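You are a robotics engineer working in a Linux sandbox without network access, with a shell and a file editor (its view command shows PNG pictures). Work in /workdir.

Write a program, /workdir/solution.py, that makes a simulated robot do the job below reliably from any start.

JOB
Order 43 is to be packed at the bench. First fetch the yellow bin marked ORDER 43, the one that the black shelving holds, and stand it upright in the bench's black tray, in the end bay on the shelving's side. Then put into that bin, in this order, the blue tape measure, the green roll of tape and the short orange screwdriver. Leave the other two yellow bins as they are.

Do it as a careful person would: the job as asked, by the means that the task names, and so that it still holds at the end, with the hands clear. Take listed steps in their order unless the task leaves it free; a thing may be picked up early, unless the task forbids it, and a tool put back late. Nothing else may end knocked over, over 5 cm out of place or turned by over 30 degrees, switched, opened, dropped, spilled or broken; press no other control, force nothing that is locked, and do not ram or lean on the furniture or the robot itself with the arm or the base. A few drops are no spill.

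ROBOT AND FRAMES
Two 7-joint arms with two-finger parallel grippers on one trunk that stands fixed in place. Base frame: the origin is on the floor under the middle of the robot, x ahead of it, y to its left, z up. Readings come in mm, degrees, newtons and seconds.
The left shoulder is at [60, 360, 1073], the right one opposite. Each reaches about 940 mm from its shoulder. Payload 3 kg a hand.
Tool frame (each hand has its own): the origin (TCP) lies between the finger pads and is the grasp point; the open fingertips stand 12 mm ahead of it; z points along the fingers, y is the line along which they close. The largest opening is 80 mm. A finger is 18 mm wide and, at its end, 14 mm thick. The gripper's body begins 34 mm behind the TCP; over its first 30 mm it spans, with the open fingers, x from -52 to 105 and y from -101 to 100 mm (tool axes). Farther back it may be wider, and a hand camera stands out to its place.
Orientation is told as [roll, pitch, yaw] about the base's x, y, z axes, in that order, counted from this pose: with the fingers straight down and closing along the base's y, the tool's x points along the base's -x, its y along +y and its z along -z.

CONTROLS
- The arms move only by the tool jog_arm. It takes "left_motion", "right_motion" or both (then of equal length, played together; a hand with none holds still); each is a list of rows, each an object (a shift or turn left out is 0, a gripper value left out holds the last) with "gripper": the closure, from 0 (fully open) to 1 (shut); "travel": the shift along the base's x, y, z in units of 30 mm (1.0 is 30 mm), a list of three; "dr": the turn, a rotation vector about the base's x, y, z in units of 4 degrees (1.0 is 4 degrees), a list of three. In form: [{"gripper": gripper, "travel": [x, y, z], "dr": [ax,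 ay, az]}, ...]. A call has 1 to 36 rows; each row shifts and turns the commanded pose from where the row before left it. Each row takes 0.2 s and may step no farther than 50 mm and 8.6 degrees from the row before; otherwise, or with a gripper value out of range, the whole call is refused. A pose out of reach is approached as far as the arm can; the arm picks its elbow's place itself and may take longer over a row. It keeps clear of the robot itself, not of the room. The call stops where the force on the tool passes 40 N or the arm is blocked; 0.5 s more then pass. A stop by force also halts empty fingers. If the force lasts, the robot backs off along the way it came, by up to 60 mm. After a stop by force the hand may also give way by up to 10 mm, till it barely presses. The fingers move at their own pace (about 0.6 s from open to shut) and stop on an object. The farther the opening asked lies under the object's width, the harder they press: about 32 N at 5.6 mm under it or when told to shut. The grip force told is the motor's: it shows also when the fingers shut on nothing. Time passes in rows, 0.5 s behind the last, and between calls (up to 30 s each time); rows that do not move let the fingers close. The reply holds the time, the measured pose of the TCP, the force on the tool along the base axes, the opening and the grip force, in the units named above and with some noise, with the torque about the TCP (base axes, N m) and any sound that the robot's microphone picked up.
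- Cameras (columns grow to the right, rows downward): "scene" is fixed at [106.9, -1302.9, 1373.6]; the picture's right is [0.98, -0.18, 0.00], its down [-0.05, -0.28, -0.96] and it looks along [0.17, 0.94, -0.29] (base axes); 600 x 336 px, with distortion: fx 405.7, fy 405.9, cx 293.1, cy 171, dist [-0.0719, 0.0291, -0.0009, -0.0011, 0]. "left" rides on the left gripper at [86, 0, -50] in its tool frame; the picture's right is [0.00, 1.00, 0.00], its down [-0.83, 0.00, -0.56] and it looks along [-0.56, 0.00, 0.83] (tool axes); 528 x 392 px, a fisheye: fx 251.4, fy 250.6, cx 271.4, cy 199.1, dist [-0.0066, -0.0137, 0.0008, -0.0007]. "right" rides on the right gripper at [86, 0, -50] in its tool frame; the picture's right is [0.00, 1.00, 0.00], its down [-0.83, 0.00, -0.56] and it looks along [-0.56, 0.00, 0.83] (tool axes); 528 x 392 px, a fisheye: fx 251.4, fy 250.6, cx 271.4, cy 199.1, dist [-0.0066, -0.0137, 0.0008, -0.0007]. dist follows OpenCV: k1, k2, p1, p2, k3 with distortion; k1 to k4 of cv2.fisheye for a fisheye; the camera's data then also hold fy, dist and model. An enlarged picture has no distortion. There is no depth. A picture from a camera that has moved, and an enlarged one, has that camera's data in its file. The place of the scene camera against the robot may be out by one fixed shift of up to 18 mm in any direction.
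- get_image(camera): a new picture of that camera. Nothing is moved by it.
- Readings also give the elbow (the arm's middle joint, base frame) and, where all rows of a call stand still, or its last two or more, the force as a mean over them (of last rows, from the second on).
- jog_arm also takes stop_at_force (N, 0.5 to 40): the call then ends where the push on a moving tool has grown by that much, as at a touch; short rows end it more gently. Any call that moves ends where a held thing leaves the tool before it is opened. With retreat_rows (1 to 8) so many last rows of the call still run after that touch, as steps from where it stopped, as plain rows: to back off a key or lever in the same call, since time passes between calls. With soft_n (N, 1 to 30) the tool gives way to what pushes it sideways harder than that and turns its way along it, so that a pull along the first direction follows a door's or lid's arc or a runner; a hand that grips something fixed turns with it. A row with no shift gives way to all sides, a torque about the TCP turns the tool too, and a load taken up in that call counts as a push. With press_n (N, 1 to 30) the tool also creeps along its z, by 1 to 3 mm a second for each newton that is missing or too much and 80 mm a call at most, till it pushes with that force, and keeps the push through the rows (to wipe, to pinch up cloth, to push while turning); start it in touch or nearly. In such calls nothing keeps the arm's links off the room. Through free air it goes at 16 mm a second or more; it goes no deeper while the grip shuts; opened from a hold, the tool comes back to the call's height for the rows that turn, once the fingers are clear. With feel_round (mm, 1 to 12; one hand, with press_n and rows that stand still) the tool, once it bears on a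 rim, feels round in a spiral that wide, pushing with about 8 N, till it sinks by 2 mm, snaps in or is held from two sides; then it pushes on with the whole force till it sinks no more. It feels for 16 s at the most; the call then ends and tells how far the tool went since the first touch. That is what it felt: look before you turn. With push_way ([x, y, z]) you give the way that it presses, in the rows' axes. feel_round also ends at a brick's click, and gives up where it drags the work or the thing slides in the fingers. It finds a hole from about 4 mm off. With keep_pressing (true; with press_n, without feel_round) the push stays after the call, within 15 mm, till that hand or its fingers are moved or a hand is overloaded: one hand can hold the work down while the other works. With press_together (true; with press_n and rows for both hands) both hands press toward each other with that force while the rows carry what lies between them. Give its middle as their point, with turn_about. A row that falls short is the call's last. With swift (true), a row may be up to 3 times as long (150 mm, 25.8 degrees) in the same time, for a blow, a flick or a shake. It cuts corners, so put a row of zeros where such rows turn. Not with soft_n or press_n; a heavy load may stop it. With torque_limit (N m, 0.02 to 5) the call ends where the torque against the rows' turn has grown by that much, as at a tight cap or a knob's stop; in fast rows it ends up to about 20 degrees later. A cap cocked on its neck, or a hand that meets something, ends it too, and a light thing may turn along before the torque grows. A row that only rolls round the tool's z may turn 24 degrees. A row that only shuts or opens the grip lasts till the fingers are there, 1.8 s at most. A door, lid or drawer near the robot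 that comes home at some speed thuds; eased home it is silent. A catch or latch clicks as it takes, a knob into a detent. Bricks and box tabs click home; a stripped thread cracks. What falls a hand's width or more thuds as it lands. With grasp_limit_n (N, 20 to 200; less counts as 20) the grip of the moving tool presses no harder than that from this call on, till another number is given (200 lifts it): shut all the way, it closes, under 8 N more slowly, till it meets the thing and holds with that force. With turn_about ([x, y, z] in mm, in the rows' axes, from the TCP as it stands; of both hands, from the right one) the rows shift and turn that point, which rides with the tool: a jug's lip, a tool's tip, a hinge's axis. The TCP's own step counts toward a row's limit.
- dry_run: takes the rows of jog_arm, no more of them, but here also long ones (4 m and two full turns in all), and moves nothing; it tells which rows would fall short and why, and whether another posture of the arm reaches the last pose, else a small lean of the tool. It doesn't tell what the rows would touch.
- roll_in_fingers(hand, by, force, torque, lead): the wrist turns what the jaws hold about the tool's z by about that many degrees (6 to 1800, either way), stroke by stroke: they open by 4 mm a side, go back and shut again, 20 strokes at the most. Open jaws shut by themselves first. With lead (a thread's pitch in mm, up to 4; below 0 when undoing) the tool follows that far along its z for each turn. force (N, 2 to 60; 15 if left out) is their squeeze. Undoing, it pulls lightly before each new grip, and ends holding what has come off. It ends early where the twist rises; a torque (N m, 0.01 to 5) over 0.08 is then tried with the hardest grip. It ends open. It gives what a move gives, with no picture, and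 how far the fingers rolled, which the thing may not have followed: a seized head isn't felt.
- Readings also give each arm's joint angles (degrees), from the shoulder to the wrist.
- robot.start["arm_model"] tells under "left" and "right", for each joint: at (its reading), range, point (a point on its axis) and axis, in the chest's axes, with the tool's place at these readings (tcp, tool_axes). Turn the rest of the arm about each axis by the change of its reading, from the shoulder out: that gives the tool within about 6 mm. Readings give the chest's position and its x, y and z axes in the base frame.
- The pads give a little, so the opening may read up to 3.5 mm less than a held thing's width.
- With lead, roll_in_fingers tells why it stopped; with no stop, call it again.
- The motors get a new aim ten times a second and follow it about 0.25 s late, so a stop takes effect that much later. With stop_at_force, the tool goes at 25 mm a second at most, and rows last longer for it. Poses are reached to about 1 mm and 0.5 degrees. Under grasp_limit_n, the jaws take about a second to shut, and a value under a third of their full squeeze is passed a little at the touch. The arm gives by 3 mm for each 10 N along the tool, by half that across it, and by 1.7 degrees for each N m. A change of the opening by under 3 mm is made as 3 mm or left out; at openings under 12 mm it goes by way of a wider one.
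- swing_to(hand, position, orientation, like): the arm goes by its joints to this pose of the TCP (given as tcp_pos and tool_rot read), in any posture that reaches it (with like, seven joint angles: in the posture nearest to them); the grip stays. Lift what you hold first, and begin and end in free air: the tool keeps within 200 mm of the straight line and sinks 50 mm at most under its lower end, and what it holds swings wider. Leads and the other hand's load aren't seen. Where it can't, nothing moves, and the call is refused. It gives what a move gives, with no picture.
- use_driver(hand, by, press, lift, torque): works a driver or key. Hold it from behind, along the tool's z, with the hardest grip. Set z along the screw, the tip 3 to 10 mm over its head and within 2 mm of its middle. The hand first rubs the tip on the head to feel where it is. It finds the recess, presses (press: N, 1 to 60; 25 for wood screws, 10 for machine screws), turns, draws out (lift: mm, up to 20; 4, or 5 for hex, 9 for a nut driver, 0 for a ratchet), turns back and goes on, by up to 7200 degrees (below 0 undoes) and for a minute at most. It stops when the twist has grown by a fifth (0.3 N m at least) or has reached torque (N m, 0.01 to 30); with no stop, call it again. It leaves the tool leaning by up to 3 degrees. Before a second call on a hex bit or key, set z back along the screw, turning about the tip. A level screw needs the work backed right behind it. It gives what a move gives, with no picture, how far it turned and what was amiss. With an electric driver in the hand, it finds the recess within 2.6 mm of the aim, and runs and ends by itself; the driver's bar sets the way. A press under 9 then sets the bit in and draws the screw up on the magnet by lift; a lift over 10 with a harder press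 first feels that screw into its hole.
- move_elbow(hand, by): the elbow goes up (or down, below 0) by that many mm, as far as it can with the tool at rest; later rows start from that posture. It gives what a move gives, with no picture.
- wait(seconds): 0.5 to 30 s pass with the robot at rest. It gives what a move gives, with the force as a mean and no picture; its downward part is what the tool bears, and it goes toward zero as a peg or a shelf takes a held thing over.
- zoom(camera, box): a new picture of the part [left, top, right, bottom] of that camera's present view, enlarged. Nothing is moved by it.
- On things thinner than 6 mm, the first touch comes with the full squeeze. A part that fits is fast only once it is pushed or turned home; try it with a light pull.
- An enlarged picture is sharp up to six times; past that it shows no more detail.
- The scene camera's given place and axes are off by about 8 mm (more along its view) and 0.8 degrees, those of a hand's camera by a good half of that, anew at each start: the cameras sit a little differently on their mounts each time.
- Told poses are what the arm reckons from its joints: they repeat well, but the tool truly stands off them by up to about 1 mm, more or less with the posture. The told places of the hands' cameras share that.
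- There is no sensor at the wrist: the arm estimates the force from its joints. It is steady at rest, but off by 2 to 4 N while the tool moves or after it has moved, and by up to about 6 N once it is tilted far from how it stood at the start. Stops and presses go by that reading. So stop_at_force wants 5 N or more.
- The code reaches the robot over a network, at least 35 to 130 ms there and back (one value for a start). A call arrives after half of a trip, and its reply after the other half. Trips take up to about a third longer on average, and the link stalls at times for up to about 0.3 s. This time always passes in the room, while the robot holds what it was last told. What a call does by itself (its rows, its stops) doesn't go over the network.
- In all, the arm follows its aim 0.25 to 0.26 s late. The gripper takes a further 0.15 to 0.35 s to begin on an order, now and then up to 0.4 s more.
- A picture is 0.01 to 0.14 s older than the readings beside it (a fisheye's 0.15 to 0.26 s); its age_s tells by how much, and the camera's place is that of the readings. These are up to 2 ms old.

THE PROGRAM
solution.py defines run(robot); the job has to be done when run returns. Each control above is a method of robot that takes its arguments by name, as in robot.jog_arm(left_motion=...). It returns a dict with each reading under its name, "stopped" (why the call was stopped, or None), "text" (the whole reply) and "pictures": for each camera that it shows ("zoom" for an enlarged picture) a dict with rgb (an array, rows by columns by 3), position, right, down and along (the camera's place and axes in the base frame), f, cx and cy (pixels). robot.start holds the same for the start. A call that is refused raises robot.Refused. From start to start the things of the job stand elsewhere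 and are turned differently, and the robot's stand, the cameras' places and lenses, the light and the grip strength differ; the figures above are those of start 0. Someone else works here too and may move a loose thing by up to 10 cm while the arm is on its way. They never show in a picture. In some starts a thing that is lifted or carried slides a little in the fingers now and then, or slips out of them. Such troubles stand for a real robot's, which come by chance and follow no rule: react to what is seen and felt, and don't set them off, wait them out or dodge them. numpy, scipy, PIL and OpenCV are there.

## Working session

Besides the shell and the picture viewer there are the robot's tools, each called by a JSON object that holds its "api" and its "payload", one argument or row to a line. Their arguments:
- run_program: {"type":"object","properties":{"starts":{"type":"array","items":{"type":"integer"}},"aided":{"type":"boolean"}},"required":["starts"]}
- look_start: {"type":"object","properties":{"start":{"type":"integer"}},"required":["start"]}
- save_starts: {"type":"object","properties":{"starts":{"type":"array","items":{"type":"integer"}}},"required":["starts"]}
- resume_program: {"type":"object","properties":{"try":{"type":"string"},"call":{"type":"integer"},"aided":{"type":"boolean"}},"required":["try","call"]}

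Start 0 reads:
time: 0.0
left_tcp_pos: [406.8, -50.8, 1315.2]
left_tool_rot: [0.0, 0.0, 0.1]
left_wrist_force: [0.0, 0.0, 0.0]
left_moment: [0.0, 0.0, 0.0]
left_grip_width: 80.0
left_grasp_force: 0.0
left_joint angles: [46.1, -0.4, 3.7, 82.8, 0.1, 97.6, 49.9]
left_elbow: [112.0, 299.0, 1390.0]
right_tcp_pos: [349.0, -391.3, 1383.3]
right_tool_rot: [0.0, 0.1, 0.0]
right_wrist_force: [0.0, 0.0, 0.0]
right_moment: [0.0, 0.0, 0.0]
right_grip_width: 80.0
right_grasp_force: 0.1
right_joint angles: [6.3, -37.6, -6.4, 105.9, -4.2, 111.5, -0.3]
right_elbow: [-65.9, -383.1, 1373.2]
chest position: [0.0, -0.1, 1073.1]
chest axes: [[1.0, 0.0, 0.0], [0.0, 1.0, 0.0], [0.0, 0.0, 1.0]]
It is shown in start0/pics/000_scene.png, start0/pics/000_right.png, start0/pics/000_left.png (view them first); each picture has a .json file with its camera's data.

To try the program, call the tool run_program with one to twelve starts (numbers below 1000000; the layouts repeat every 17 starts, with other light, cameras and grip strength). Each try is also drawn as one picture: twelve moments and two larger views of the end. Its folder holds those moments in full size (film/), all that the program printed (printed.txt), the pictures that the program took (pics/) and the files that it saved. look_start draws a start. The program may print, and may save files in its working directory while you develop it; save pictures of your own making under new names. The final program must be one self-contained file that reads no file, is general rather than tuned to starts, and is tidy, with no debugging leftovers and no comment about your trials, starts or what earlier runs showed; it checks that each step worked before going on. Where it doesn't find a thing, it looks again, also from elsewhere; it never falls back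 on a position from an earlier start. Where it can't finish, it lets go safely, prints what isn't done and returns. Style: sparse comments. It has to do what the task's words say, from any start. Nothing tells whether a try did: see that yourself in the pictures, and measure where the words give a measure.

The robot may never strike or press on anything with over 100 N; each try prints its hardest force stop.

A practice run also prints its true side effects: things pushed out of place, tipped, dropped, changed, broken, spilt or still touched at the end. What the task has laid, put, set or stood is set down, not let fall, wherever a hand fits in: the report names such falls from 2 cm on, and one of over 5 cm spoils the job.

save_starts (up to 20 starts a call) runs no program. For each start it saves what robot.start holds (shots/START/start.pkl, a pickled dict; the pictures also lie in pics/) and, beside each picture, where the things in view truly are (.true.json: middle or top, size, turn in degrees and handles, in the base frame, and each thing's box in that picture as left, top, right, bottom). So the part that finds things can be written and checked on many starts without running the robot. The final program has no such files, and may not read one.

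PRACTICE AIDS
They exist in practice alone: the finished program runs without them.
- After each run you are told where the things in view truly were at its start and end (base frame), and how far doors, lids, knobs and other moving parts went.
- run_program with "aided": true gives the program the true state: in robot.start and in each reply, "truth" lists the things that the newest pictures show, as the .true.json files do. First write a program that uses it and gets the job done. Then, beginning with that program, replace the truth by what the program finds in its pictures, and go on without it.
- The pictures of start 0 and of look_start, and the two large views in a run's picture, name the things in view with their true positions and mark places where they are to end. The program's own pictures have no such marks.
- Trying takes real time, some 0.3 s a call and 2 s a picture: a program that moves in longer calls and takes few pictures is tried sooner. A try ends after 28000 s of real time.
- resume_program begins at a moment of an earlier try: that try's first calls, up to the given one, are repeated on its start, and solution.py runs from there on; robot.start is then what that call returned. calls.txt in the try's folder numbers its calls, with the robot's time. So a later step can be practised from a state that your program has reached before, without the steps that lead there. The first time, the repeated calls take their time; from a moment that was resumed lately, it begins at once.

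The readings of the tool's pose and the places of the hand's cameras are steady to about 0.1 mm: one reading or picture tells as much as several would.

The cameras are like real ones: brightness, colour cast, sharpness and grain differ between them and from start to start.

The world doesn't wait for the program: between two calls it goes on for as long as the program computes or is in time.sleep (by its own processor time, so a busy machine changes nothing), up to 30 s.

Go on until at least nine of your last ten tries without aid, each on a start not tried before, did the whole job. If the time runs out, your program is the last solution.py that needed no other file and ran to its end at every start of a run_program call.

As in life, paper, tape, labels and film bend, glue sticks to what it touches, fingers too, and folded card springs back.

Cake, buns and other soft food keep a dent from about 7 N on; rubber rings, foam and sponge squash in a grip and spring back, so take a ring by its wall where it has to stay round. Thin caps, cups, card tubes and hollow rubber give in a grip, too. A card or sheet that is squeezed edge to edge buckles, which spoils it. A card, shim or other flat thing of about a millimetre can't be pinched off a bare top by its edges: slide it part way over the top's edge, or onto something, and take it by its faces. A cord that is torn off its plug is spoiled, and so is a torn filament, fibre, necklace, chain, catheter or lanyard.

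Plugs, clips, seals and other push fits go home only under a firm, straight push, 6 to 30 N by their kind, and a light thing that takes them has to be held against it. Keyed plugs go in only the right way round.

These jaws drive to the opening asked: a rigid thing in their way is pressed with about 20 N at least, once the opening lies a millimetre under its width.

```bash
cd /workdir; ls -laR . | head -50; cat start0/pics/*.json; nproc; python3 -c "import cv2, scipy, numpy; print(cv2.__version__, scipy.__version__, numpy.__version__)"; pip list 2>/dev/null
```

```text
.:
total 16
drwxr-xr-x  4 agent agent 4096 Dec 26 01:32 .
drwxr-xr-x 22 root  root  4096 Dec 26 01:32 ..
drwxr-xr-x  2 agent agent 4096 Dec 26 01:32 pics
drwxr-xr-x  3 agent agent 4096 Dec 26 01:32 start0

./pics:
total 8
drwxr-xr-x 2 agent agent 4096 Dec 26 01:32 .
drwxr-xr-x 4 agent agent 4096 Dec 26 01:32 ..

./start0:
total 12
drwxr-xr-x 3 agent agent 4096 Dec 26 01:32 .
drwxr-xr-x 4 agent agent 4096 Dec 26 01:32 ..
drwxr-xr-x 2 agent agent 4096 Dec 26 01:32 pics

./start0/pics:
total 832
drwxr-xr-x 2 agent agent   4096 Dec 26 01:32 .
drwxr-xr-x 3 agent agent   4096 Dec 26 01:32 ..
-rw-r--r-- 1 agent agent    271 Jan  1  1970 000_left.json
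-rw-r--r-- 1 agent agent 239184 Jan  1  1970 000_left.png
-rw-r--r-- 1 agent agent    271 Jan  1  1970 000_right.json
-rw-r--r-- 1 agent agent 308669 Jan  1  1970 000_right.png
-rw-r--r-- 1 agent agent    278 Jan  1  1970 000_scene.json
-rw-r--r-- 1 agent agent 276696 Jan  1  1970 000_scene.png
{"position": [319.6, -50.2, 1365.3], "right": [-0.0026, 1.0, 0.0005], "down": [0.8277, 0.0019, 0.5611], "along": [0.5611, 0.0019, -0.8277], "f": 251.4, "cx": 271.4, "cy": 199.1, "fy": 250.6, "dist": [-0.0066, -0.0137, 0.0008, -0.0007], "model": "fisheye", "age_s": 0.181}{"position": [261.9, -391.6, 1434.1], "right": [-0.0003, 1.0, 0.0005], "down": [0.8278, -0.0001, 0.561], "along": [0.561, 0.0006, -0.8278], "f": 251.4, "cx": 271.4, "cy": 199.1, "fy": 250.6, "dist": [-0.0066, -0.0137, 0.0008, -0.0007], "model": "fisheye", "age_s": 0.177}{"position": [106.9, -1302.9, 1373.6], "right": [0.9845, -0.1753, 0.0], "down": [-0.0505, -0.2839, -0.9575], "along": [0.1678, 0.9427, -0.2883], "f": 405.7, "cx": 293.1, "cy": 171.0, "fy": 405.9, "dist": [-0.0719, 0.0291, -0.0009, -0.0011, 0], "model": "radial", "age_s": 0.138}2
4.12.0 1.16.1 2.3.5
```

View /workdir/start0/pics/000_scene.png

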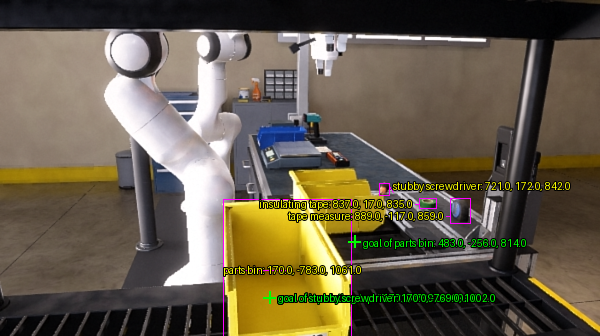

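View /workdir/start0/pics/000_right.png

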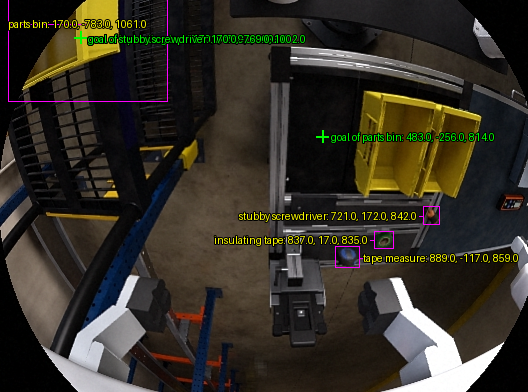

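View /workdir/start0/pics/000_left.png

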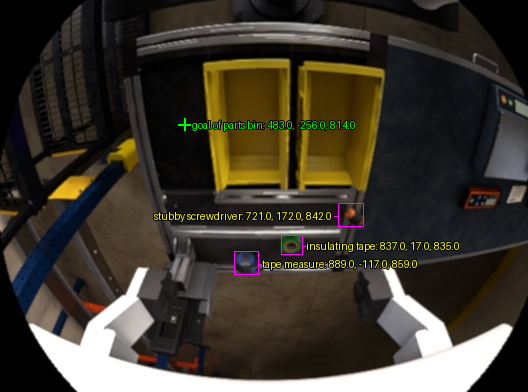

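{"api": "save_starts", "payload": {
  "starts": [0,1,2,3,4,5,6,7,8,9,10,11,12,13,14,15,16]
}}

```text
shots/0: start.pkl, pics/000_scene.true.json, pics/000_right.true.json, pics/000_left.true.json
shots/1: start.pkl, pics/000_scene.true.json, pics/000_right.true.json, pics/000_left.true.json
shots/2: start.pkl, pics/000_scene.true.json, pics/000_right.true.json, pics/000_left.true.json
shots/3: start.pkl, pics/000_scene.true.json, pics/000_right.true.json, pics/000_left.true.json
shots/4: start.pkl, pics/000_scene.true.json, pics/000_right.true.json, pics/000_left.true.json
shots/5: start.pkl, pics/000_scene.true.json, pics/000_right.true.json, pics/000_left.true.json
shots/6: start.pkl, pics/000_scene.true.json, pics/000_right.true.json, pics/000_left.true.json
shots/7: start.pkl, pics/000_scene.true.json, pics/000_right.true.json, pics/000_left.true.json
shots/8: start.pkl, pics/000_scene.true.json, pics/000_right.true.json, pics/000_left.true.json
shots/9: start.pkl, pics/000_scene.true.json, pics/000_right.true.json, pics/000_left.true.json
shots/10: start.pkl, pics/000_scene.true.json, pics/000_right.true.json, pics/000_left.true.json
shots/11: start.pkl, pics/000_scene.true.json, pics/000_right.true.json, pics/000_left.true.json
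shots/12: start.pkl, pics/000_scene.true.json, pics/000_right.true.json, pics/000_left.true.json
shots/13: start.pkl, pics/000_scene.true.json, pics/000_right.true.json, pics/000_left.true.json
shots/14: start.pkl, pics/000_scene.true.json, pics/000_right.true.json, pics/000_left.true.json
shots/15: start.pkl, pics/000_scene.true.json, pics/000_right.true.json, pics/000_left.true.json
shots/16: start.pkl, pics/000_scene.true.json, pics/000_right.true.json, pics/000_left.true.json
```

```bash
cd /workdir; ls -R shots/0; cat shots/0/pics/*.true.json; python3 -c "
import pickle
d=pickle.load(open('shots/0/start.pkl','rb'))
for k,v in d.items():
    if k!='pictures': print(k, ':', v)
for k,v in d['pictures'].items():
    print(k,{a:(b if a!='rgb' else b.shape) for a,b in v.items()})
"
```

```text
shots/0:
pics
start.pkl

shots/0/pics:
000_left.json
000_left.png
000_left.true.json
000_right.json
000_right.png
000_right.true.json
000_scene.json
000_scene.png
000_scene.true.json
{"time_s": 0.0, "things": [{"name": "parts bin", "centre": [170.0, -783.0, 1061.0], "size": [142.0, 269.0, 127.0], "yaw": -179.0, "tilt": 0, "foot_top_z": [998.0, 1125.0]}, {"name": "right tray bay", "top": [483.0, -256.0, 814.0], "size": [158.0, 326.0], "yaw": -90.0}, {"name": "tape measure", "centre": [889.0, -117.0, 859.0], "size": [72.0, 32.0, 67.0], "yaw": 85.0, "tilt": 1, "foot_top_z": [826.0, 893.0], "box": [234, 251, 258, 274]}, {"name": "yellow bin", "top": [170.0, -769.0, 1002.0], "size": [117.0, 210.0], "yaw": -179.0}, {"name": "insulating tape", "centre": [837.0, 17.0, 835.0], "size": [62.0, 62.0, 19.0], "yaw": -8.0, "tilt": 0, "foot_top_z": [826.0, 845.0], "box": [281, 235, 302, 254]}, {"name": "stubby screwdriver", "centre": [721.0, 172.0, 842.0], "size": [95.0, 36.0, 33.0], "yaw": -127.0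, "tilt": 0, "foot_top_z": [826.0, 859.0], "handles": [[736.0, 193.0, 842.0]], "box": [338, 203, 363, 226]}]}{"time_s": 0.0, "things": [{"name": "parts bin", "centre": [170.0, -783.0, 1061.0], "size": [142.0, 269.0, 127.0], "yaw": -179.0, "tilt": 0, "foot_top_z": [998.0, 1125.0], "box": [8, -58, 167, 101]}, {"name": "right tray bay", "top": [483.0, -256.0, 814.0], "size": [158.0, 326.0], "yaw": -90.0}, {"name": "tape measure", "centre": [889.0, -117.0, 859.0], "size": [72.0, 32.0, 67.0], "yaw": 85.0, "tilt": 1, "foot_top_z": [826.0, 893.0], "box": [335, 246, 359, 267]}, {"name": "yellow bin", "top": [170.0, -769.0, 1002.0], "size": [117.0, 210.0], "yaw": -179.0}, {"name": "insulating tape", "centre": [837.0, 17.0, 835.0], "size": [62.0, 62.0, 19.0], "yaw": -8.0, "tilt": 0, "foot_top_z": [826.0, 845.0], "box": [374, 231, 393, 248]}, {"name": "stubby screwdriver", "centre": [721.0, 172.0, 842.0], "size": [95.0, 36.0, 33.0], "yaw": -127.0, "tilt": 0, "foot_top_z": [826.0, 859.0], "handles": [[736.0, 193.0, 842.0]], "box": [423, 206, 439, 224]}]}{"time_s": 0.0, "things": [{"name": "parts bin", "centre": [170.0, -783.0, 1061.0], "size": [142.0, 269.0, 127.0], "yaw": -179.0, "tilt": 0, "foot_top_z": [998.0, 1125.0], "box": [223, 199, 351, 347]}, {"name": "right tray bay", "top": [483.0, -256.0, 814.0], "size": [158.0, 326.0], "yaw": -90.0}, {"name": "tape measure", "centre": [889.0, -117.0, 859.0], "size": [72.0, 32.0, 67.0], "yaw": 85.0, "tilt": 1, "foot_top_z": [826.0, 893.0], "box": [450, 198, 470, 223]}, {"name": "yellow bin", "top": [170.0, -769.0, 1002.0], "size": [117.0, 210.0], "yaw": -179.0}, {"name": "insulating tape", "centre": [837.0, 17.0, 835.0], "size": [62.0, 62.0, 19.0], "yaw": -8.0, "tilt": 0, "foot_top_z": [826.0, 845.0], "box": [419, 198, 436, 208]}, {"name":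 "stubby screwdriver", "centre": [721.0, 172.0, 842.0], "size": [95.0, 36.0, 33.0], "yaw": -127.0, "tilt": 0, "foot_top_z": [826.0, 859.0], "handles": [[736.0, 193.0, 842.0]], "box": [379, 183, 389, 195]}]}stopped : None
text : time: 0.0
left_tcp_pos: [406.8, -50.8, 1315.2]
left_tool_rot: [0.0, 0.0, 0.1]
left_wrist_force: [0.0, 0.0, 0.0]
left_moment: [0.0, 0.0, 0.0]
left_grip_width: 80.0
left_grasp_force: 0.0
left_joint angles: [46.1, -0.4, 3.7, 82.8, 0.1, 97.6, 49.9]
left_elbow: [112.0, 299.0, 1390.0]
right_tcp_pos: [349.0, -391.3, 1383.3]
right_tool_rot: [0.0, 0.1, 0.0]
right_wrist_force: [0.0, 0.0, 0.0]
right_moment: [0.0, 0.0, 0.0]
right_grip_width: 80.0
right_grasp_force: 0.1
right_joint angles: [6.3, -37.6, -6.4, 105.9, -4.2, 111.5, -0.3]
right_elbow: [-65.9, -383.1, 1373.2]
chest position: [0.0, -0.1, 1073.1]
chest axes: [[1.0, 0.0, 0.0], [0.0, 1.0, 0.0], [0.0, 0.0, 1.0]]
time : 0.0
left_tcp_pos : [406.8, -50.8, 1315.2]
left_tool_rot : [0.0, 0.0, 0.1]
left_wrist_force : [0.0, 0.0, 0.0]
left_moment : [0.0, 0.0, 0.0]
left_grip_width : 80.0
left_grasp_force : 0.0
left_joint angles : [46.1, -0.4, 3.7, 82.8, 0.1, 97.6, 49.9]
left_elbow : [112.0, 299.0, 1390.0]
right_tcp_pos : [349.0, -391.3, 1383.3]
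right_tool_rot : [0.0, 0.1, 0.0]
right_wrist_force : [0.0, 0.0, 0.0]
right_moment : [0.0, 0.0, 0.0]
right_grip_width : 80.0
right_grasp_force : 0.1
right_joint angles : [6.3, -37.6, -6.4, 105.9, -4.2, 111.5, -0.3]
right_elbow : [-65.9, -383.1, 1373.2]
chest position : [0.0, -0.1, 1073.1]
chest axes : [[1.0, 0.0, 0.0], [0.0, 1.0, 0.0], [0.0, 0.0, 1.0]]
arm_model : {'left': {'at': [46.1, -0.43, 3.68, 82.81, 0.06, 97.64, 49.91], 'range': [[-164.0, 164.0], [-99.0, 99.0], [-164.0, 164.0], [6.0, 174.0], [-164.0, 164.0], [-33.0, 179.0], [-209.0, 119.0]], 'point': [[60.0, 360.0, 0.0], [60.0, 360.0, 0.0], [58.3, 361.7, 316.0], [111.6, 298.7, 316.6], [350.2, 16.4, 449.3], [350.2, 16.4, 449.3], [407.0, -50.8, 342.3]], 'axis': [[0.0, 0.0, -1.0], [0.7205, 0.6934, 0.0], [0.0053, -0.0055, -1.0], [0.7636, 0.6457, 0.0005], [-0.6399, 0.7569, -0.1327], [0.7637, 0.6456, -0.0005], [0.0005, 0.0002, 1.0]], 'slides': [False, False, False, False, False, False, False], 'tcp': [406.9, -50.8, 242.3], 'tool_axes': [[-1.0, -0.002, 0.0005], [-0.002, 1.0, -0.0002], [-0.0005, -0.0002, -1.0]]}, 'right': {'at': [6.28, -37.6, -6.36, 105.93, -4.18, 111.49, -0.27], 'range': [[-164.0, 164.0], [-99.0, 99.0], [-164.0, 164.0], [6.0, 174.0], [-164.0, 164.0], [-33.0, 179.0], [-209.0, 119.0]], 'point': [[60.0, -360.0, 0.0], [60.0, -360.0, 0.0], [-131.6, -381.1, 250.4], [-66.1, -383.1, 300.4], [261.2, -390.7, 517.4], [261.2, -390.7, 517.4], [349.1, -391.2, 410.3]], 'axis': [[0.0, 0.0, 1.0], [-0.1095, 0.994, 0.0], [-0.6065, -0.0668, 0.7923], [-0.0216, 0.9975, 0.0676], [0.9308, -0.0046, 0.3656], [0.0051, 1.0, -0.0003], [-0.0009, -0.0003, -1.0]], 'slides': [False, False, False, False, False, False, False], 'tcp': [349.0, -391.2, 310.3], 'tool_axes': [[-1.0, 0.0004, 0.0009], [0.0004, 1.0, -0.0003], [-0.0009, -0.0003, -1.0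]]}}
scene {'position': array([  106.9, -1302.9,  1373.6]), 'right': array([ 0.9845, -0.1753,  0.    ]), 'down': array([-0.0505, -0.2839, -0.9575]), 'along': array([ 0.1678,  0.9427, -0.2883]), 'f': 405.7, 'cx': 293.1, 'cy': 171.0, 'fy': 405.9, 'dist': array([-0.0719,  0.0291, -0.0009, -0.0011,  0.    ]), 'model': 'radial', 'age_s': 0.138, 'rgb': (336, 600, 3)}
right {'position': array([ 261.9, -391.6, 1434.1]), 'right': array([-3.e-04,  1.e+00,  5.e-04]), 'down': array([ 8.278e-01, -1.000e-04,  5.610e-01]), 'along': array([ 5.610e-01,  6.000e-04, -8.278e-01]), 'f': 251.4, 'cx': 271.4, 'cy': 199.1, 'fy': 250.6, 'dist': array([-0.0066, -0.0137,  0.0008, -0.0007]), 'model': 'fisheye', 'age_s': 0.177, 'rgb': (392, 528, 3)}
left {'position': array([ 319.6,  -50.2, 1365.3]), 'right': array([-2.6e-03,  1.0e+00,  5.0e-04]), 'down': array([0.8277, 0.0019, 0.5611]), 'along': array([ 0.5611,  0.0019, -0.8277]), 'f': 251.4, 'cx': 271.4, 'cy': 199.1, 'fy': 250.6, 'dist': array([-0.0066, -0.0137,  0.0008, -0.0007]), 'model': 'fisheye', 'age_s': 0.181, 'rgb': (392, 528, 3)}
```

```bash
cd /workdir; cat > summ.py <<'E'
import pickle, json
for s in range(17):
    d=pickle.load(open(f'shots/{s}/start.pkl','rb'))
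    print('---',s, d['left_tcp_pos'], d['left_tool_rot'], d['right_tcp_pos'], d['right_tool_rot'], d['chest position'], d['pictures']['scene']['position'], d['pictures']['scene']['along'], d['pictures']['left']['f'], d['pictures']['right']['f'])
    seen={}
    for c in ['scene','left','right']:
        for t in json.load(open(f'shots/{s}/pics/000_{c}.true.json'))['things']:
            seen[t['name']]=t
    for n,t in seen.items():
        print('   ',n,{k:v for k,v in t.items() if k not in('name','box')})
E
python3 summ.py
python3 -c "
import cv2,numpy as np
for c in ['scene','left','right']:
    ims=[cv2.imread(f'shots/{s}/pics/000_{c}.png') for s in range(17)]
    ims.append(ims[0]*0)
    for k in range(2):
        cv2.imwrite(f'pics/m_{c}{k}.png',np.vstack([np.hstack(ims[9*k+3*i:9*k+3*i+3]) for i in range(3)]))
"
```

```text
--- 0 [406.8, -50.8, 1315.2] [0.0, 0.0, 0.1] [349.0, -391.3, 1383.3] [0.0, 0.1, 0.0] [0.0, -0.1, 1073.1] [  106.9 -1302.9  1373.6] [ 0.1678  0.9427 -0.2883] 251.4 251.4
    parts bin {'centre': [170.0, -783.0, 1061.0], 'size': [142.0, 269.0, 127.0], 'yaw': -179.0, 'tilt': 0, 'foot_top_z': [998.0, 1125.0]}
    right tray bay {'top': [483.0, -256.0, 814.0], 'size': [158.0, 326.0], 'yaw': -90.0}
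    tape measure {'centre': [889.0, -117.0, 859.0], 'size': [72.0, 32.0, 67.0], 'yaw': 85.0, 'tilt': 1, 'foot_top_z': [826.0, 893.0]}
    yellow bin {'top': [170.0, -769.0, 1002.0], 'size': [117.0, 210.0], 'yaw': -179.0}
    insulating tape {'centre': [837.0, 17.0, 835.0], 'size': [62.0, 62.0, 19.0], 'yaw': -8.0, 'tilt': 0, 'foot_top_z': [826.0, 845.0]}
    stubby screwdriver {'centre': [721.0, 172.0, 842.0], 'size': [95.0, 36.0, 33.0], 'yaw': -127.0, 'tilt': 0, 'foot_top_z': [826.0, 859.0], 'handles': [[736.0, 193.0, 842.0]]}
--- 1 [407.9, -48.5, 1336.5] [0.1, 0.0, 0.1] [357.2, -522.0, 1351.2] [0.0, 0.0, 0.0] [-0.0, 0.1, 1073.1] [ 418.3  887.8 1541.8] [ 0.0566 -0.928  -0.3682] 251.4 251.4
    parts bin {'centre': [170.0, -783.0, 1061.0], 'size': [142.0, 269.0, 127.0], 'yaw': -179.0, 'tilt': 0, 'foot_top_z': [998.0, 1125.0]}
    right tray bay {'top': [483.0, -256.0, 814.0], 'size': [158.0, 326.0], 'yaw': -90.0}
    tape measure {'centre': [906.0, -148.0, 859.0], 'size': [72.0, 32.0, 67.0], 'yaw': 177.0, 'tilt': 1, 'foot_top_z': [826.0, 893.0]}
    yellow bin {'top': [170.0, -769.0, 1002.0], 'size': [117.0, 210.0], 'yaw': -179.0}
    insulating tape {'centre': [816.0, -205.0, 835.0], 'size': [62.0, 62.0, 19.0], 'yaw': 103.0, 'tilt': 0, 'foot_top_z': [826.0, 845.0]}
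    stubby screwdriver {'centre': [730.0, -87.0, 842.0], 'size': [95.0, 36.0, 33.0], 'yaw': -109.0, 'tilt': 0, 'foot_top_z': [826.0, 859.0], 'handles': [[738.0, -62.0, 842.0]]}
--- 2 [407.8, -47.8, 1315.3] [0.0, 0.0, 0.0] [67.1, -668.0, 1469.4] [-0.1, 0.1, 0.3] [0.1, -0.1, 1073.1] [2123.4 1078.8 1933.8] [-0.7374 -0.5629 -0.3733] 251.4 251.4
    parts bin {'centre': [120.0, -833.0, 1061.0], 'size': [142.0, 269.0, 127.0], 'yaw': -179.0, 'tilt': 0, 'foot_top_z': [998.0, 1125.0]}
    right tray bay {'top': [433.0, -306.0, 814.0], 'size': [158.0, 326.0], 'yaw': -90.0}
    tape measure {'centre': [771.0, -76.0, 859.0], 'size': [72.0, 32.0, 67.0], 'yaw': -138.0, 'tilt': 1, 'foot_top_z': [826.0, 893.0]}
    yellow bin {'top': [120.0, -819.0, 1002.0], 'size': [117.0, 210.0], 'yaw': -179.0}
    insulating tape {'centre': [832.0, 111.0, 835.0], 'size': [62.0, 62.0, 19.0], 'yaw': -86.0, 'tilt': 0, 'foot_top_z': [826.0, 845.0]}
    stubby screwdriver {'centre': [637.0, 53.0, 842.0], 'size': [95.0, 36.0, 33.0], 'yaw': -7.0, 'tilt': 1, 'foot_top_z': [825.0, 860.0], 'handles': [[612.0, 56.0, 843.0]]}
--- 3 [335.5, -19.9, 1369.1] [0.0, 0.0, 0.0] [344.6, -419.9, 1368.0] [0.0, 0.0, 0.0] [0.1, -0.1, 1073.0] [ 543.8 1074.5 1603.5] [-0.0217 -0.9041 -0.4267] 251.4 251.4
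    parts bin {'centre': [120.0, -833.0, 1061.0], 'size': [142.0, 269.0, 127.0], 'yaw': -179.0, 'tilt': 0, 'foot_top_z': [998.0, 1125.0]}
    right tray bay {'top': [433.0, -306.0, 814.0], 'size': [158.0, 326.0], 'yaw': -90.0}
    tape measure {'centre': [812.0, 28.0, 859.0], 'size': [72.0, 32.0, 67.0], 'yaw': 2.0, 'tilt': 1, 'foot_top_z': [826.0, 893.0]}
    insulating tape {'centre': [803.0, -66.0, 835.0], 'size': [62.0, 62.0, 19.0], 'yaw': 115.0, 'tilt': 0, 'foot_top_z': [826.0, 845.0]}
    stubby screwdriver {'centre': [864.0, 145.0, 842.0], 'size': [95.0, 36.0, 33.0], 'yaw': -135.0, 'tilt': 0, 'foot_top_z': [826.0, 859.0], 'handles': [[882.0, 163.0, 842.0]]}
--- 4 [333.8, -38.1, 1372.2] [0.0, 0.0, 0.0] [335.9, -390.9, 1373.1] [0.0, 0.0, 0.1] [0.1, -0.1, 1072.9] [1323.9  213.  1289.7] [-0.8641 -0.3926 -0.3148] 251.4 251.4
    parts bin {'centre': [120.0, -833.0, 1061.0], 'size': [142.0, 269.0, 127.0], 'yaw': -179.0, 'tilt': 0, 'foot_top_z': [998.0, 1125.0]}
    right tray bay {'top': [433.0, -306.0, 814.0], 'size': [158.0, 326.0], 'yaw': -90.0}
    tape measure {'centre': [643.0, -29.0, 859.0], 'size': [72.0, 32.0, 67.0], 'yaw': 28.0, 'tilt': 1, 'foot_top_z': [826.0, 893.0]}
    insulating tape {'centre': [877.0, -63.0, 835.0], 'size': [62.0, 62.0, 19.0], 'yaw': -63.0, 'tilt': 0, 'foot_top_z': [826.0, 845.0]}
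    stubby screwdriver {'centre': [831.0, 67.0, 842.0], 'size': [95.0, 36.0, 33.0], 'yaw': 41.0, 'tilt': 0, 'foot_top_z': [826.0, 859.0], 'handles': [[811.0, 50.0, 842.0]]}
--- 5 [331.7, -50.4, 1402.5] [0.0, 0.0, 0.0] [66.8, -667.7, 1532.4] [0.0, -0.1, -0.1] [-0.1, -0.0, 1073.1] [2130.2  188.  1946.2] [-0.8546 -0.2537 -0.4532] 251.4 251.4
    parts bin {'centre': [120.0, -833.0, 1061.0], 'size': [142.0, 269.0, 127.0], 'yaw': -179.0, 'tilt': 0, 'foot_top_z': [998.0, 1125.0]}
    right tray bay {'top': [433.0, -306.0, 814.0], 'size': [158.0, 326.0], 'yaw': -90.0}
    tape measure {'centre': [889.0, -129.0, 859.0], 'size': [72.0, 32.0, 67.0], 'yaw': -168.0, 'tilt': 1, 'foot_top_z': [826.0, 893.0]}
    yellow bin {'top': [120.0, -819.0, 1002.0], 'size': [117.0, 210.0], 'yaw': -179.0}
    insulating tape {'centre': [905.0, 129.0, 835.0], 'size': [62.0, 62.0, 19.0], 'yaw': 24.0, 'tilt': 0, 'foot_top_z': [826.0, 845.0]}
    stubby screwdriver {'centre': [810.0, -50.0, 842.0], 'size': [95.0, 36.0, 33.0], 'yaw': 81.0, 'tilt': 0, 'foot_top_z': [826.0, 859.0], 'handles': [[806.0, -76.0, 842.0]]}
--- 6 [335.5, -29.2, 1371.0] [0.1, 0.3, 0.1] [66.4, -667.7, 1493.5] [0.1, 0.0, 0.1] [-0.0, 0.1, 1072.9] [1235.3  132.5 1590.5] [-0.7598 -0.3642 -0.5386] 251.4 251.4
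    parts bin {'centre': [120.0, -833.0, 1061.0], 'size': [142.0, 269.0, 127.0], 'yaw': -179.0, 'tilt': 0, 'foot_top_z': [998.0, 1125.0]}
    right tray bay {'top': [433.0, -306.0, 814.0], 'size': [158.0, 326.0], 'yaw': -90.0}
    tape measure {'centre': [650.0, -190.0, 859.0], 'size': [72.0, 32.0, 67.0], 'yaw': -160.0, 'tilt': 1, 'foot_top_z': [826.0, 893.0]}
    yellow bin {'top': [120.0, -819.0, 1002.0], 'size': [117.0, 210.0], 'yaw': -179.0}
    insulating tape {'centre': [832.0, -19.0, 835.0], 'size': [62.0, 62.0, 19.0], 'yaw': 136.0, 'tilt': 0, 'foot_top_z': [826.0, 845.0]}
    stubby screwdriver {'centre': [647.0, -47.0, 842.0], 'size': [95.0, 36.0, 33.0], 'yaw': -127.0, 'tilt': 0, 'foot_top_z': [826.0, 859.0], 'handles': [[662.0, -26.0, 842.0]]}
--- 7 [333.1, -38.7, 1378.8] [0.0, 0.1, 0.0] [365.6, -420.5, 1350.1] [0.0, 0.0, 0.0] [0.2, 0.1, 1073.0] [2034.4  143.7 1860.2] [-0.8543 -0.2617 -0.4491] 251.4 251.4
    parts bin {'centre': [170.0, -783.0, 1061.0], 'size': [142.0, 269.0, 127.0], 'yaw': -179.0, 'tilt': 0, 'foot_top_z': [998.0, 1125.0]}
    right tray bay {'top': [483.0, -256.0, 814.0], 'size': [158.0, 326.0], 'yaw': -90.0}
    tape measure {'centre': [681.0, -127.0, 861.0], 'size': [72.0, 32.0, 67.0], 'yaw': 40.0, 'tilt': 2, 'foot_top_z': [826.0, 895.0]}
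    insulating tape {'centre': [725.0, 10.0, 835.0], 'size': [62.0, 62.0, 19.0], 'yaw': 47.0, 'tilt': 0, 'foot_top_z': [826.0, 845.0]}
    stubby screwdriver {'centre': [911.0, -83.0, 842.0], 'size': [95.0, 36.0, 33.0], 'yaw': -16.0, 'tilt': 0, 'foot_top_z': [826.0, 859.0], 'handles': [[886.0, -76.0, 842.0]]}
--- 8 [335.6, -18.9, 1420.3] [0.0, 0.0, 0.0] [336.4, -398.9, 1396.2] [0.0, 0.0, -0.1] [-0.2, 0.1, 1072.9] [ 742.8  608.  1478.6] [-0.1919 -0.8646 -0.4643] 251.4 251.4
    parts bin {'centre': [120.0, -833.0, 1061.0], 'size': [142.0, 269.0, 127.0], 'yaw': -179.0, 'tilt': 0, 'foot_top_z': [998.0, 1125.0]}
    right tray bay {'top': [433.0, -306.0, 814.0], 'size': [158.0, 326.0], 'yaw': -90.0}
    tape measure {'centre': [801.0, -51.0, 859.0], 'size': [72.0, 32.0, 67.0], 'yaw': -85.0, 'tilt': 1, 'foot_top_z': [826.0, 893.0]}
    insulating tape {'centre': [667.0, 98.0, 835.0], 'size': [62.0, 62.0, 19.0], 'yaw': 62.0, 'tilt': 0, 'foot_top_z': [826.0, 845.0]}
    stubby screwdriver {'centre': [870.0, 24.0, 842.0], 'size': [95.0, 36.0, 33.0], 'yaw': -116.0, 'tilt': 0, 'foot_top_z': [826.0, 859.0], 'handles': [[881.0, 47.0, 842.0]]}
--- 9 [407.1, -54.6, 1315.5] [0.0, 0.0, 0.0] [331.1, -444.1, 1342.4] [0.0, 0.0, 0.0] [-0.0, -0.2, 1073.0] [  344.4 -1477.1  1409.7] [-0.0672  0.9306 -0.3599] 251.4 251.4
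    parts bin {'centre': [120.0, -833.0, 1061.0], 'size': [142.0, 269.0, 127.0], 'yaw': -179.0, 'tilt': 0, 'foot_top_z': [998.0, 1125.0]}
    right tray bay {'top': [433.0, -306.0, 814.0], 'size': [158.0, 326.0], 'yaw': -90.0}
    tape measure {'centre': [843.0, -157.0, 859.0], 'size': [72.0, 32.0, 67.0], 'yaw': 104.0, 'tilt': 1, 'foot_top_z': [826.0, 893.0]}
    yellow bin {'top': [120.0, -819.0, 1002.0], 'size': [117.0, 210.0], 'yaw': -179.0}
    insulating tape {'centre': [690.0, -61.0, 835.0], 'size': [62.0, 62.0, 19.0], 'yaw': -9.0, 'tilt': 0, 'foot_top_z': [826.0, 845.0]}
    stubby screwdriver {'centre': [882.0, 35.0, 842.0], 'size': [95.0, 36.0, 33.0], 'yaw': -110.0, 'tilt': 0, 'foot_top_z': [826.0, 859.0], 'handles': [[891.0, 59.0, 842.0]]}
--- 10 [410.5, -7.8, 1338.1] [0.1, 0.0, 0.0] [66.6, -667.5, 1436.9] [-0.1, 0.1, -0.3] [-0.0, 0.0, 1073.0] [   10.9 -1392.5  1456.4] [ 0.29    0.8996 -0.3264] 251.4 251.4
    parts bin {'centre': [120.0, -833.0, 1061.0], 'size': [142.0, 269.0, 127.0], 'yaw': -179.0, 'tilt': 0, 'foot_top_z': [998.0, 1125.0]}
    right tray bay {'top': [433.0, -306.0, 814.0], 'size': [158.0, 326.0], 'yaw': -90.0}
    tape measure {'centre': [698.0, -236.0, 859.0], 'size': [72.0, 32.0, 67.0], 'yaw': -84.0, 'tilt': 1, 'foot_top_z': [826.0, 893.0]}
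    yellow bin {'top': [120.0, -819.0, 1002.0], 'size': [117.0, 210.0], 'yaw': -179.0}
    insulating tape {'centre': [665.0, 45.0, 835.0], 'size': [62.0, 62.0, 19.0], 'yaw': 119.0, 'tilt': 0, 'foot_top_z': [826.0, 845.0]}
    stubby screwdriver {'centre': [887.0, -19.0, 842.0], 'size': [95.0, 36.0, 33.0], 'yaw': 58.0, 'tilt': 0, 'foot_top_z': [826.0, 859.0], 'handles': [[873.0, -41.0, 842.0]]}
--- 11 [404.3, -70.5, 1315.0] [0.0, 0.0, -0.1] [66.6, -667.9, 1503.1] [0.0, 0.0, 0.0] [-0.2, 0.0, 1073.1] [   81.3 -1429.7  1436.5] [ 0.1994  0.8907 -0.4084] 251.4 251.4
    parts bin {'centre': [120.0, -833.0, 1061.0], 'size': [142.0, 269.0, 127.0], 'yaw': -179.0, 'tilt': 0, 'foot_top_z': [998.0, 1125.0]}
    right tray bay {'top': [433.0, -306.0, 814.0], 'size': [158.0, 326.0], 'yaw': -90.0}
    tape measure {'centre': [728.0, -198.0, 859.0], 'size': [72.0, 32.0, 67.0], 'yaw': -177.0, 'tilt': 1, 'foot_top_z': [826.0, 893.0]}
    yellow bin {'top': [120.0, -819.0, 1002.0], 'size': [117.0, 210.0], 'yaw': -179.0}
    insulating tape {'centre': [692.0, 29.0, 835.0], 'size': [62.0, 62.0, 19.0], 'yaw': 5.0, 'tilt': 0, 'foot_top_z': [826.0, 845.0]}
    stubby screwdriver {'centre': [861.0, 45.0, 842.0], 'size': [95.0, 36.0, 33.0], 'yaw': 141.0, 'tilt': 0, 'foot_top_z': [826.0, 859.0], 'handles': [[881.0, 29.0, 842.0]]}
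--- 12 [330.1, -59.8, 1353.2] [0.0, 0.0, 0.0] [65.8, -667.7, 1480.8] [0.1, 0.0, -0.1] [0.0, -0.1, 1073.2] [  168.8 -1545.9  1354.5] [ 0.0916  0.9593 -0.2672] 251.4 251.4
    parts bin {'centre': [120.0, -833.0, 1061.0], 'size': [142.0, 269.0, 127.0], 'yaw': -179.0, 'tilt': 0, 'foot_top_z': [998.0, 1125.0]}
    right tray bay {'top': [433.0, -306.0, 814.0], 'size': [158.0, 326.0], 'yaw': -90.0}
    tape measure {'centre': [856.0, -219.0, 859.0], 'size': [72.0, 32.0, 67.0], 'yaw': 92.0, 'tilt': 1, 'foot_top_z': [826.0, 893.0]}
    yellow bin {'top': [120.0, -819.0, 1002.0], 'size': [117.0, 210.0], 'yaw': -179.0}
    insulating tape {'centre': [867.0, 23.0, 835.0], 'size': [62.0, 62.0, 19.0], 'yaw': -178.0, 'tilt': 0, 'foot_top_z': [826.0, 845.0]}
    stubby screwdriver {'centre': [697.0, -58.0, 842.0], 'size': [95.0, 36.0, 33.0], 'yaw': 60.0, 'tilt': 0, 'foot_top_z': [826.0, 859.0], 'handles': [[684.0, -81.0, 842.0]]}
--- 13 [409.7, -18.2, 1315.0] [0.1, 0.0, -0.1] [66.0, -668.0, 1474.9] [0.0, 0.0, -0.1] [-0.1, 0.1, 1073.0] [   14.8 -1407.5  1405.1] [ 0.2015  0.9246 -0.3232] 251.4 251.4
    parts bin {'centre': [120.0, -783.0, 1061.0], 'size': [142.0, 269.0, 127.0], 'yaw': -179.0, 'tilt': 0, 'foot_top_z': [998.0, 1125.0]}
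    right tray bay {'top': [433.0, -256.0, 814.0], 'size': [158.0, 326.0], 'yaw': -90.0}
    tape measure {'centre': [709.0, -161.0, 859.0], 'size': [72.0, 32.0, 67.0], 'yaw': 28.0, 'tilt': 1, 'foot_top_z': [826.0, 893.0]}
    yellow bin {'top': [120.0, -769.0, 1002.0], 'size': [117.0, 210.0], 'yaw': -179.0}
    insulating tape {'centre': [839.0, 179.0, 835.0], 'size': [62.0, 62.0, 19.0], 'yaw': 117.0, 'tilt': 0, 'foot_top_z': [826.0, 845.0]}
    stubby screwdriver {'centre': [898.0, 23.0, 842.0], 'size': [95.0, 36.0, 33.0], 'yaw': 156.0, 'tilt': 0, 'foot_top_z': [826.0, 859.0], 'handles': [[922.0, 13.0, 842.0]]}
--- 14 [410.4, -14.5, 1349.5] [0.0, 0.0, 0.0] [65.9, -668.1, 1444.4] [0.0, -0.1, -0.1] [-0.1, -0.2, 1073.0] [  258.7 -1462.3  1322. ] [ 0.0021  0.9673 -0.2536] 251.4 251.4
    parts bin {'centre': [120.0, -833.0, 1061.0], 'size': [142.0, 269.0, 127.0], 'yaw': -179.0, 'tilt': 0, 'foot_top_z': [998.0, 1125.0]}
    right tray bay {'top': [433.0, -306.0, 814.0], 'size': [158.0, 326.0], 'yaw': -90.0}
    tape measure {'centre': [755.0, -7.0, 859.0], 'size': [72.0, 32.0, 67.0], 'yaw': 28.0, 'tilt': 1, 'foot_top_z': [826.0, 893.0]}
    yellow bin {'top': [120.0, -819.0, 1002.0], 'size': [117.0, 210.0], 'yaw': -179.0}
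    insulating tape {'centre': [868.0, -71.0, 835.0], 'size': [62.0, 62.0, 19.0], 'yaw': -98.0, 'tilt': 0, 'foot_top_z': [826.0, 845.0]}
    stubby screwdriver {'centre': [747.0, -80.0, 842.0], 'size': [95.0, 36.0, 33.0], 'yaw': -6.0, 'tilt': 0, 'foot_top_z': [826.0, 859.0], 'handles': [[721.0, -77.0, 842.0]]}
--- 15 [410.9, -15.1, 1314.8] [0.1, 0.0, 0.2] [265.9, -406.2, 1357.9] [0.0, 0.0, 0.0] [0.1, -0.1, 1073.0] [ 462.1  894.1 1583.7] [ 0.0475 -0.9114 -0.4087] 251.4 251.4
    parts bin {'centre': [120.0, -833.0, 1061.0], 'size': [142.0, 269.0, 127.0], 'yaw': -179.0, 'tilt': 0, 'foot_top_z': [998.0, 1125.0]}
    right tray bay {'top': [433.0, -306.0, 814.0], 'size': [158.0, 326.0], 'yaw': -90.0}
    tape measure {'centre': [631.0, -190.0, 861.0], 'size': [72.0, 32.0, 67.0], 'yaw': -148.0, 'tilt': 2, 'foot_top_z': [826.0, 895.0]}
    insulating tape {'centre': [677.0, -27.0, 835.0], 'size': [62.0, 62.0, 19.0], 'yaw': -33.0, 'tilt': 0, 'foot_top_z': [826.0, 845.0]}
    stubby screwdriver {'centre': [863.0, -83.0, 842.0], 'size': [95.0, 36.0, 33.0], 'yaw': 120.0, 'tilt': 0, 'foot_top_z': [826.0, 859.0], 'handles': [[876.0, -106.0, 842.0]]}
--- 16 [409.7, -28.9, 1315.3] [0.0, 0.0, 0.0] [66.1, -667.8, 1490.1] [-0.1, 0.0, 0.0] [0.0, 0.0, 1073.0] [ 559.1  760.2 1544.9] [ 0.0321 -0.8689 -0.4939] 251.4 251.4
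    parts bin {'centre': [170.0, -783.0, 1061.0], 'size': [142.0, 269.0, 127.0], 'yaw': -179.0, 'tilt': 0, 'foot_top_z': [998.0, 1125.0]}
    right tray bay {'top': [483.0, -256.0, 814.0], 'size': [158.0, 326.0], 'yaw': -90.0}
    tape measure {'centre': [687.0, -150.0, 859.0], 'size': [72.0, 32.0, 67.0], 'yaw': 103.0, 'tilt': 0, 'foot_top_z': [826.0, 893.0]}
    insulating tape {'centre': [882.0, 179.0, 835.0], 'size': [62.0, 62.0, 19.0], 'yaw': 3.0, 'tilt': 0, 'foot_top_z': [826.0, 845.0]}
    stubby screwdriver {'centre': [681.0, -3.0, 842.0], 'size': [95.0, 36.0, 33.0], 'yaw': 98.0, 'tilt': 0, 'foot_top_z': [826.0, 859.0], 'handles': [[685.0, -29.0, 842.0]]}
```

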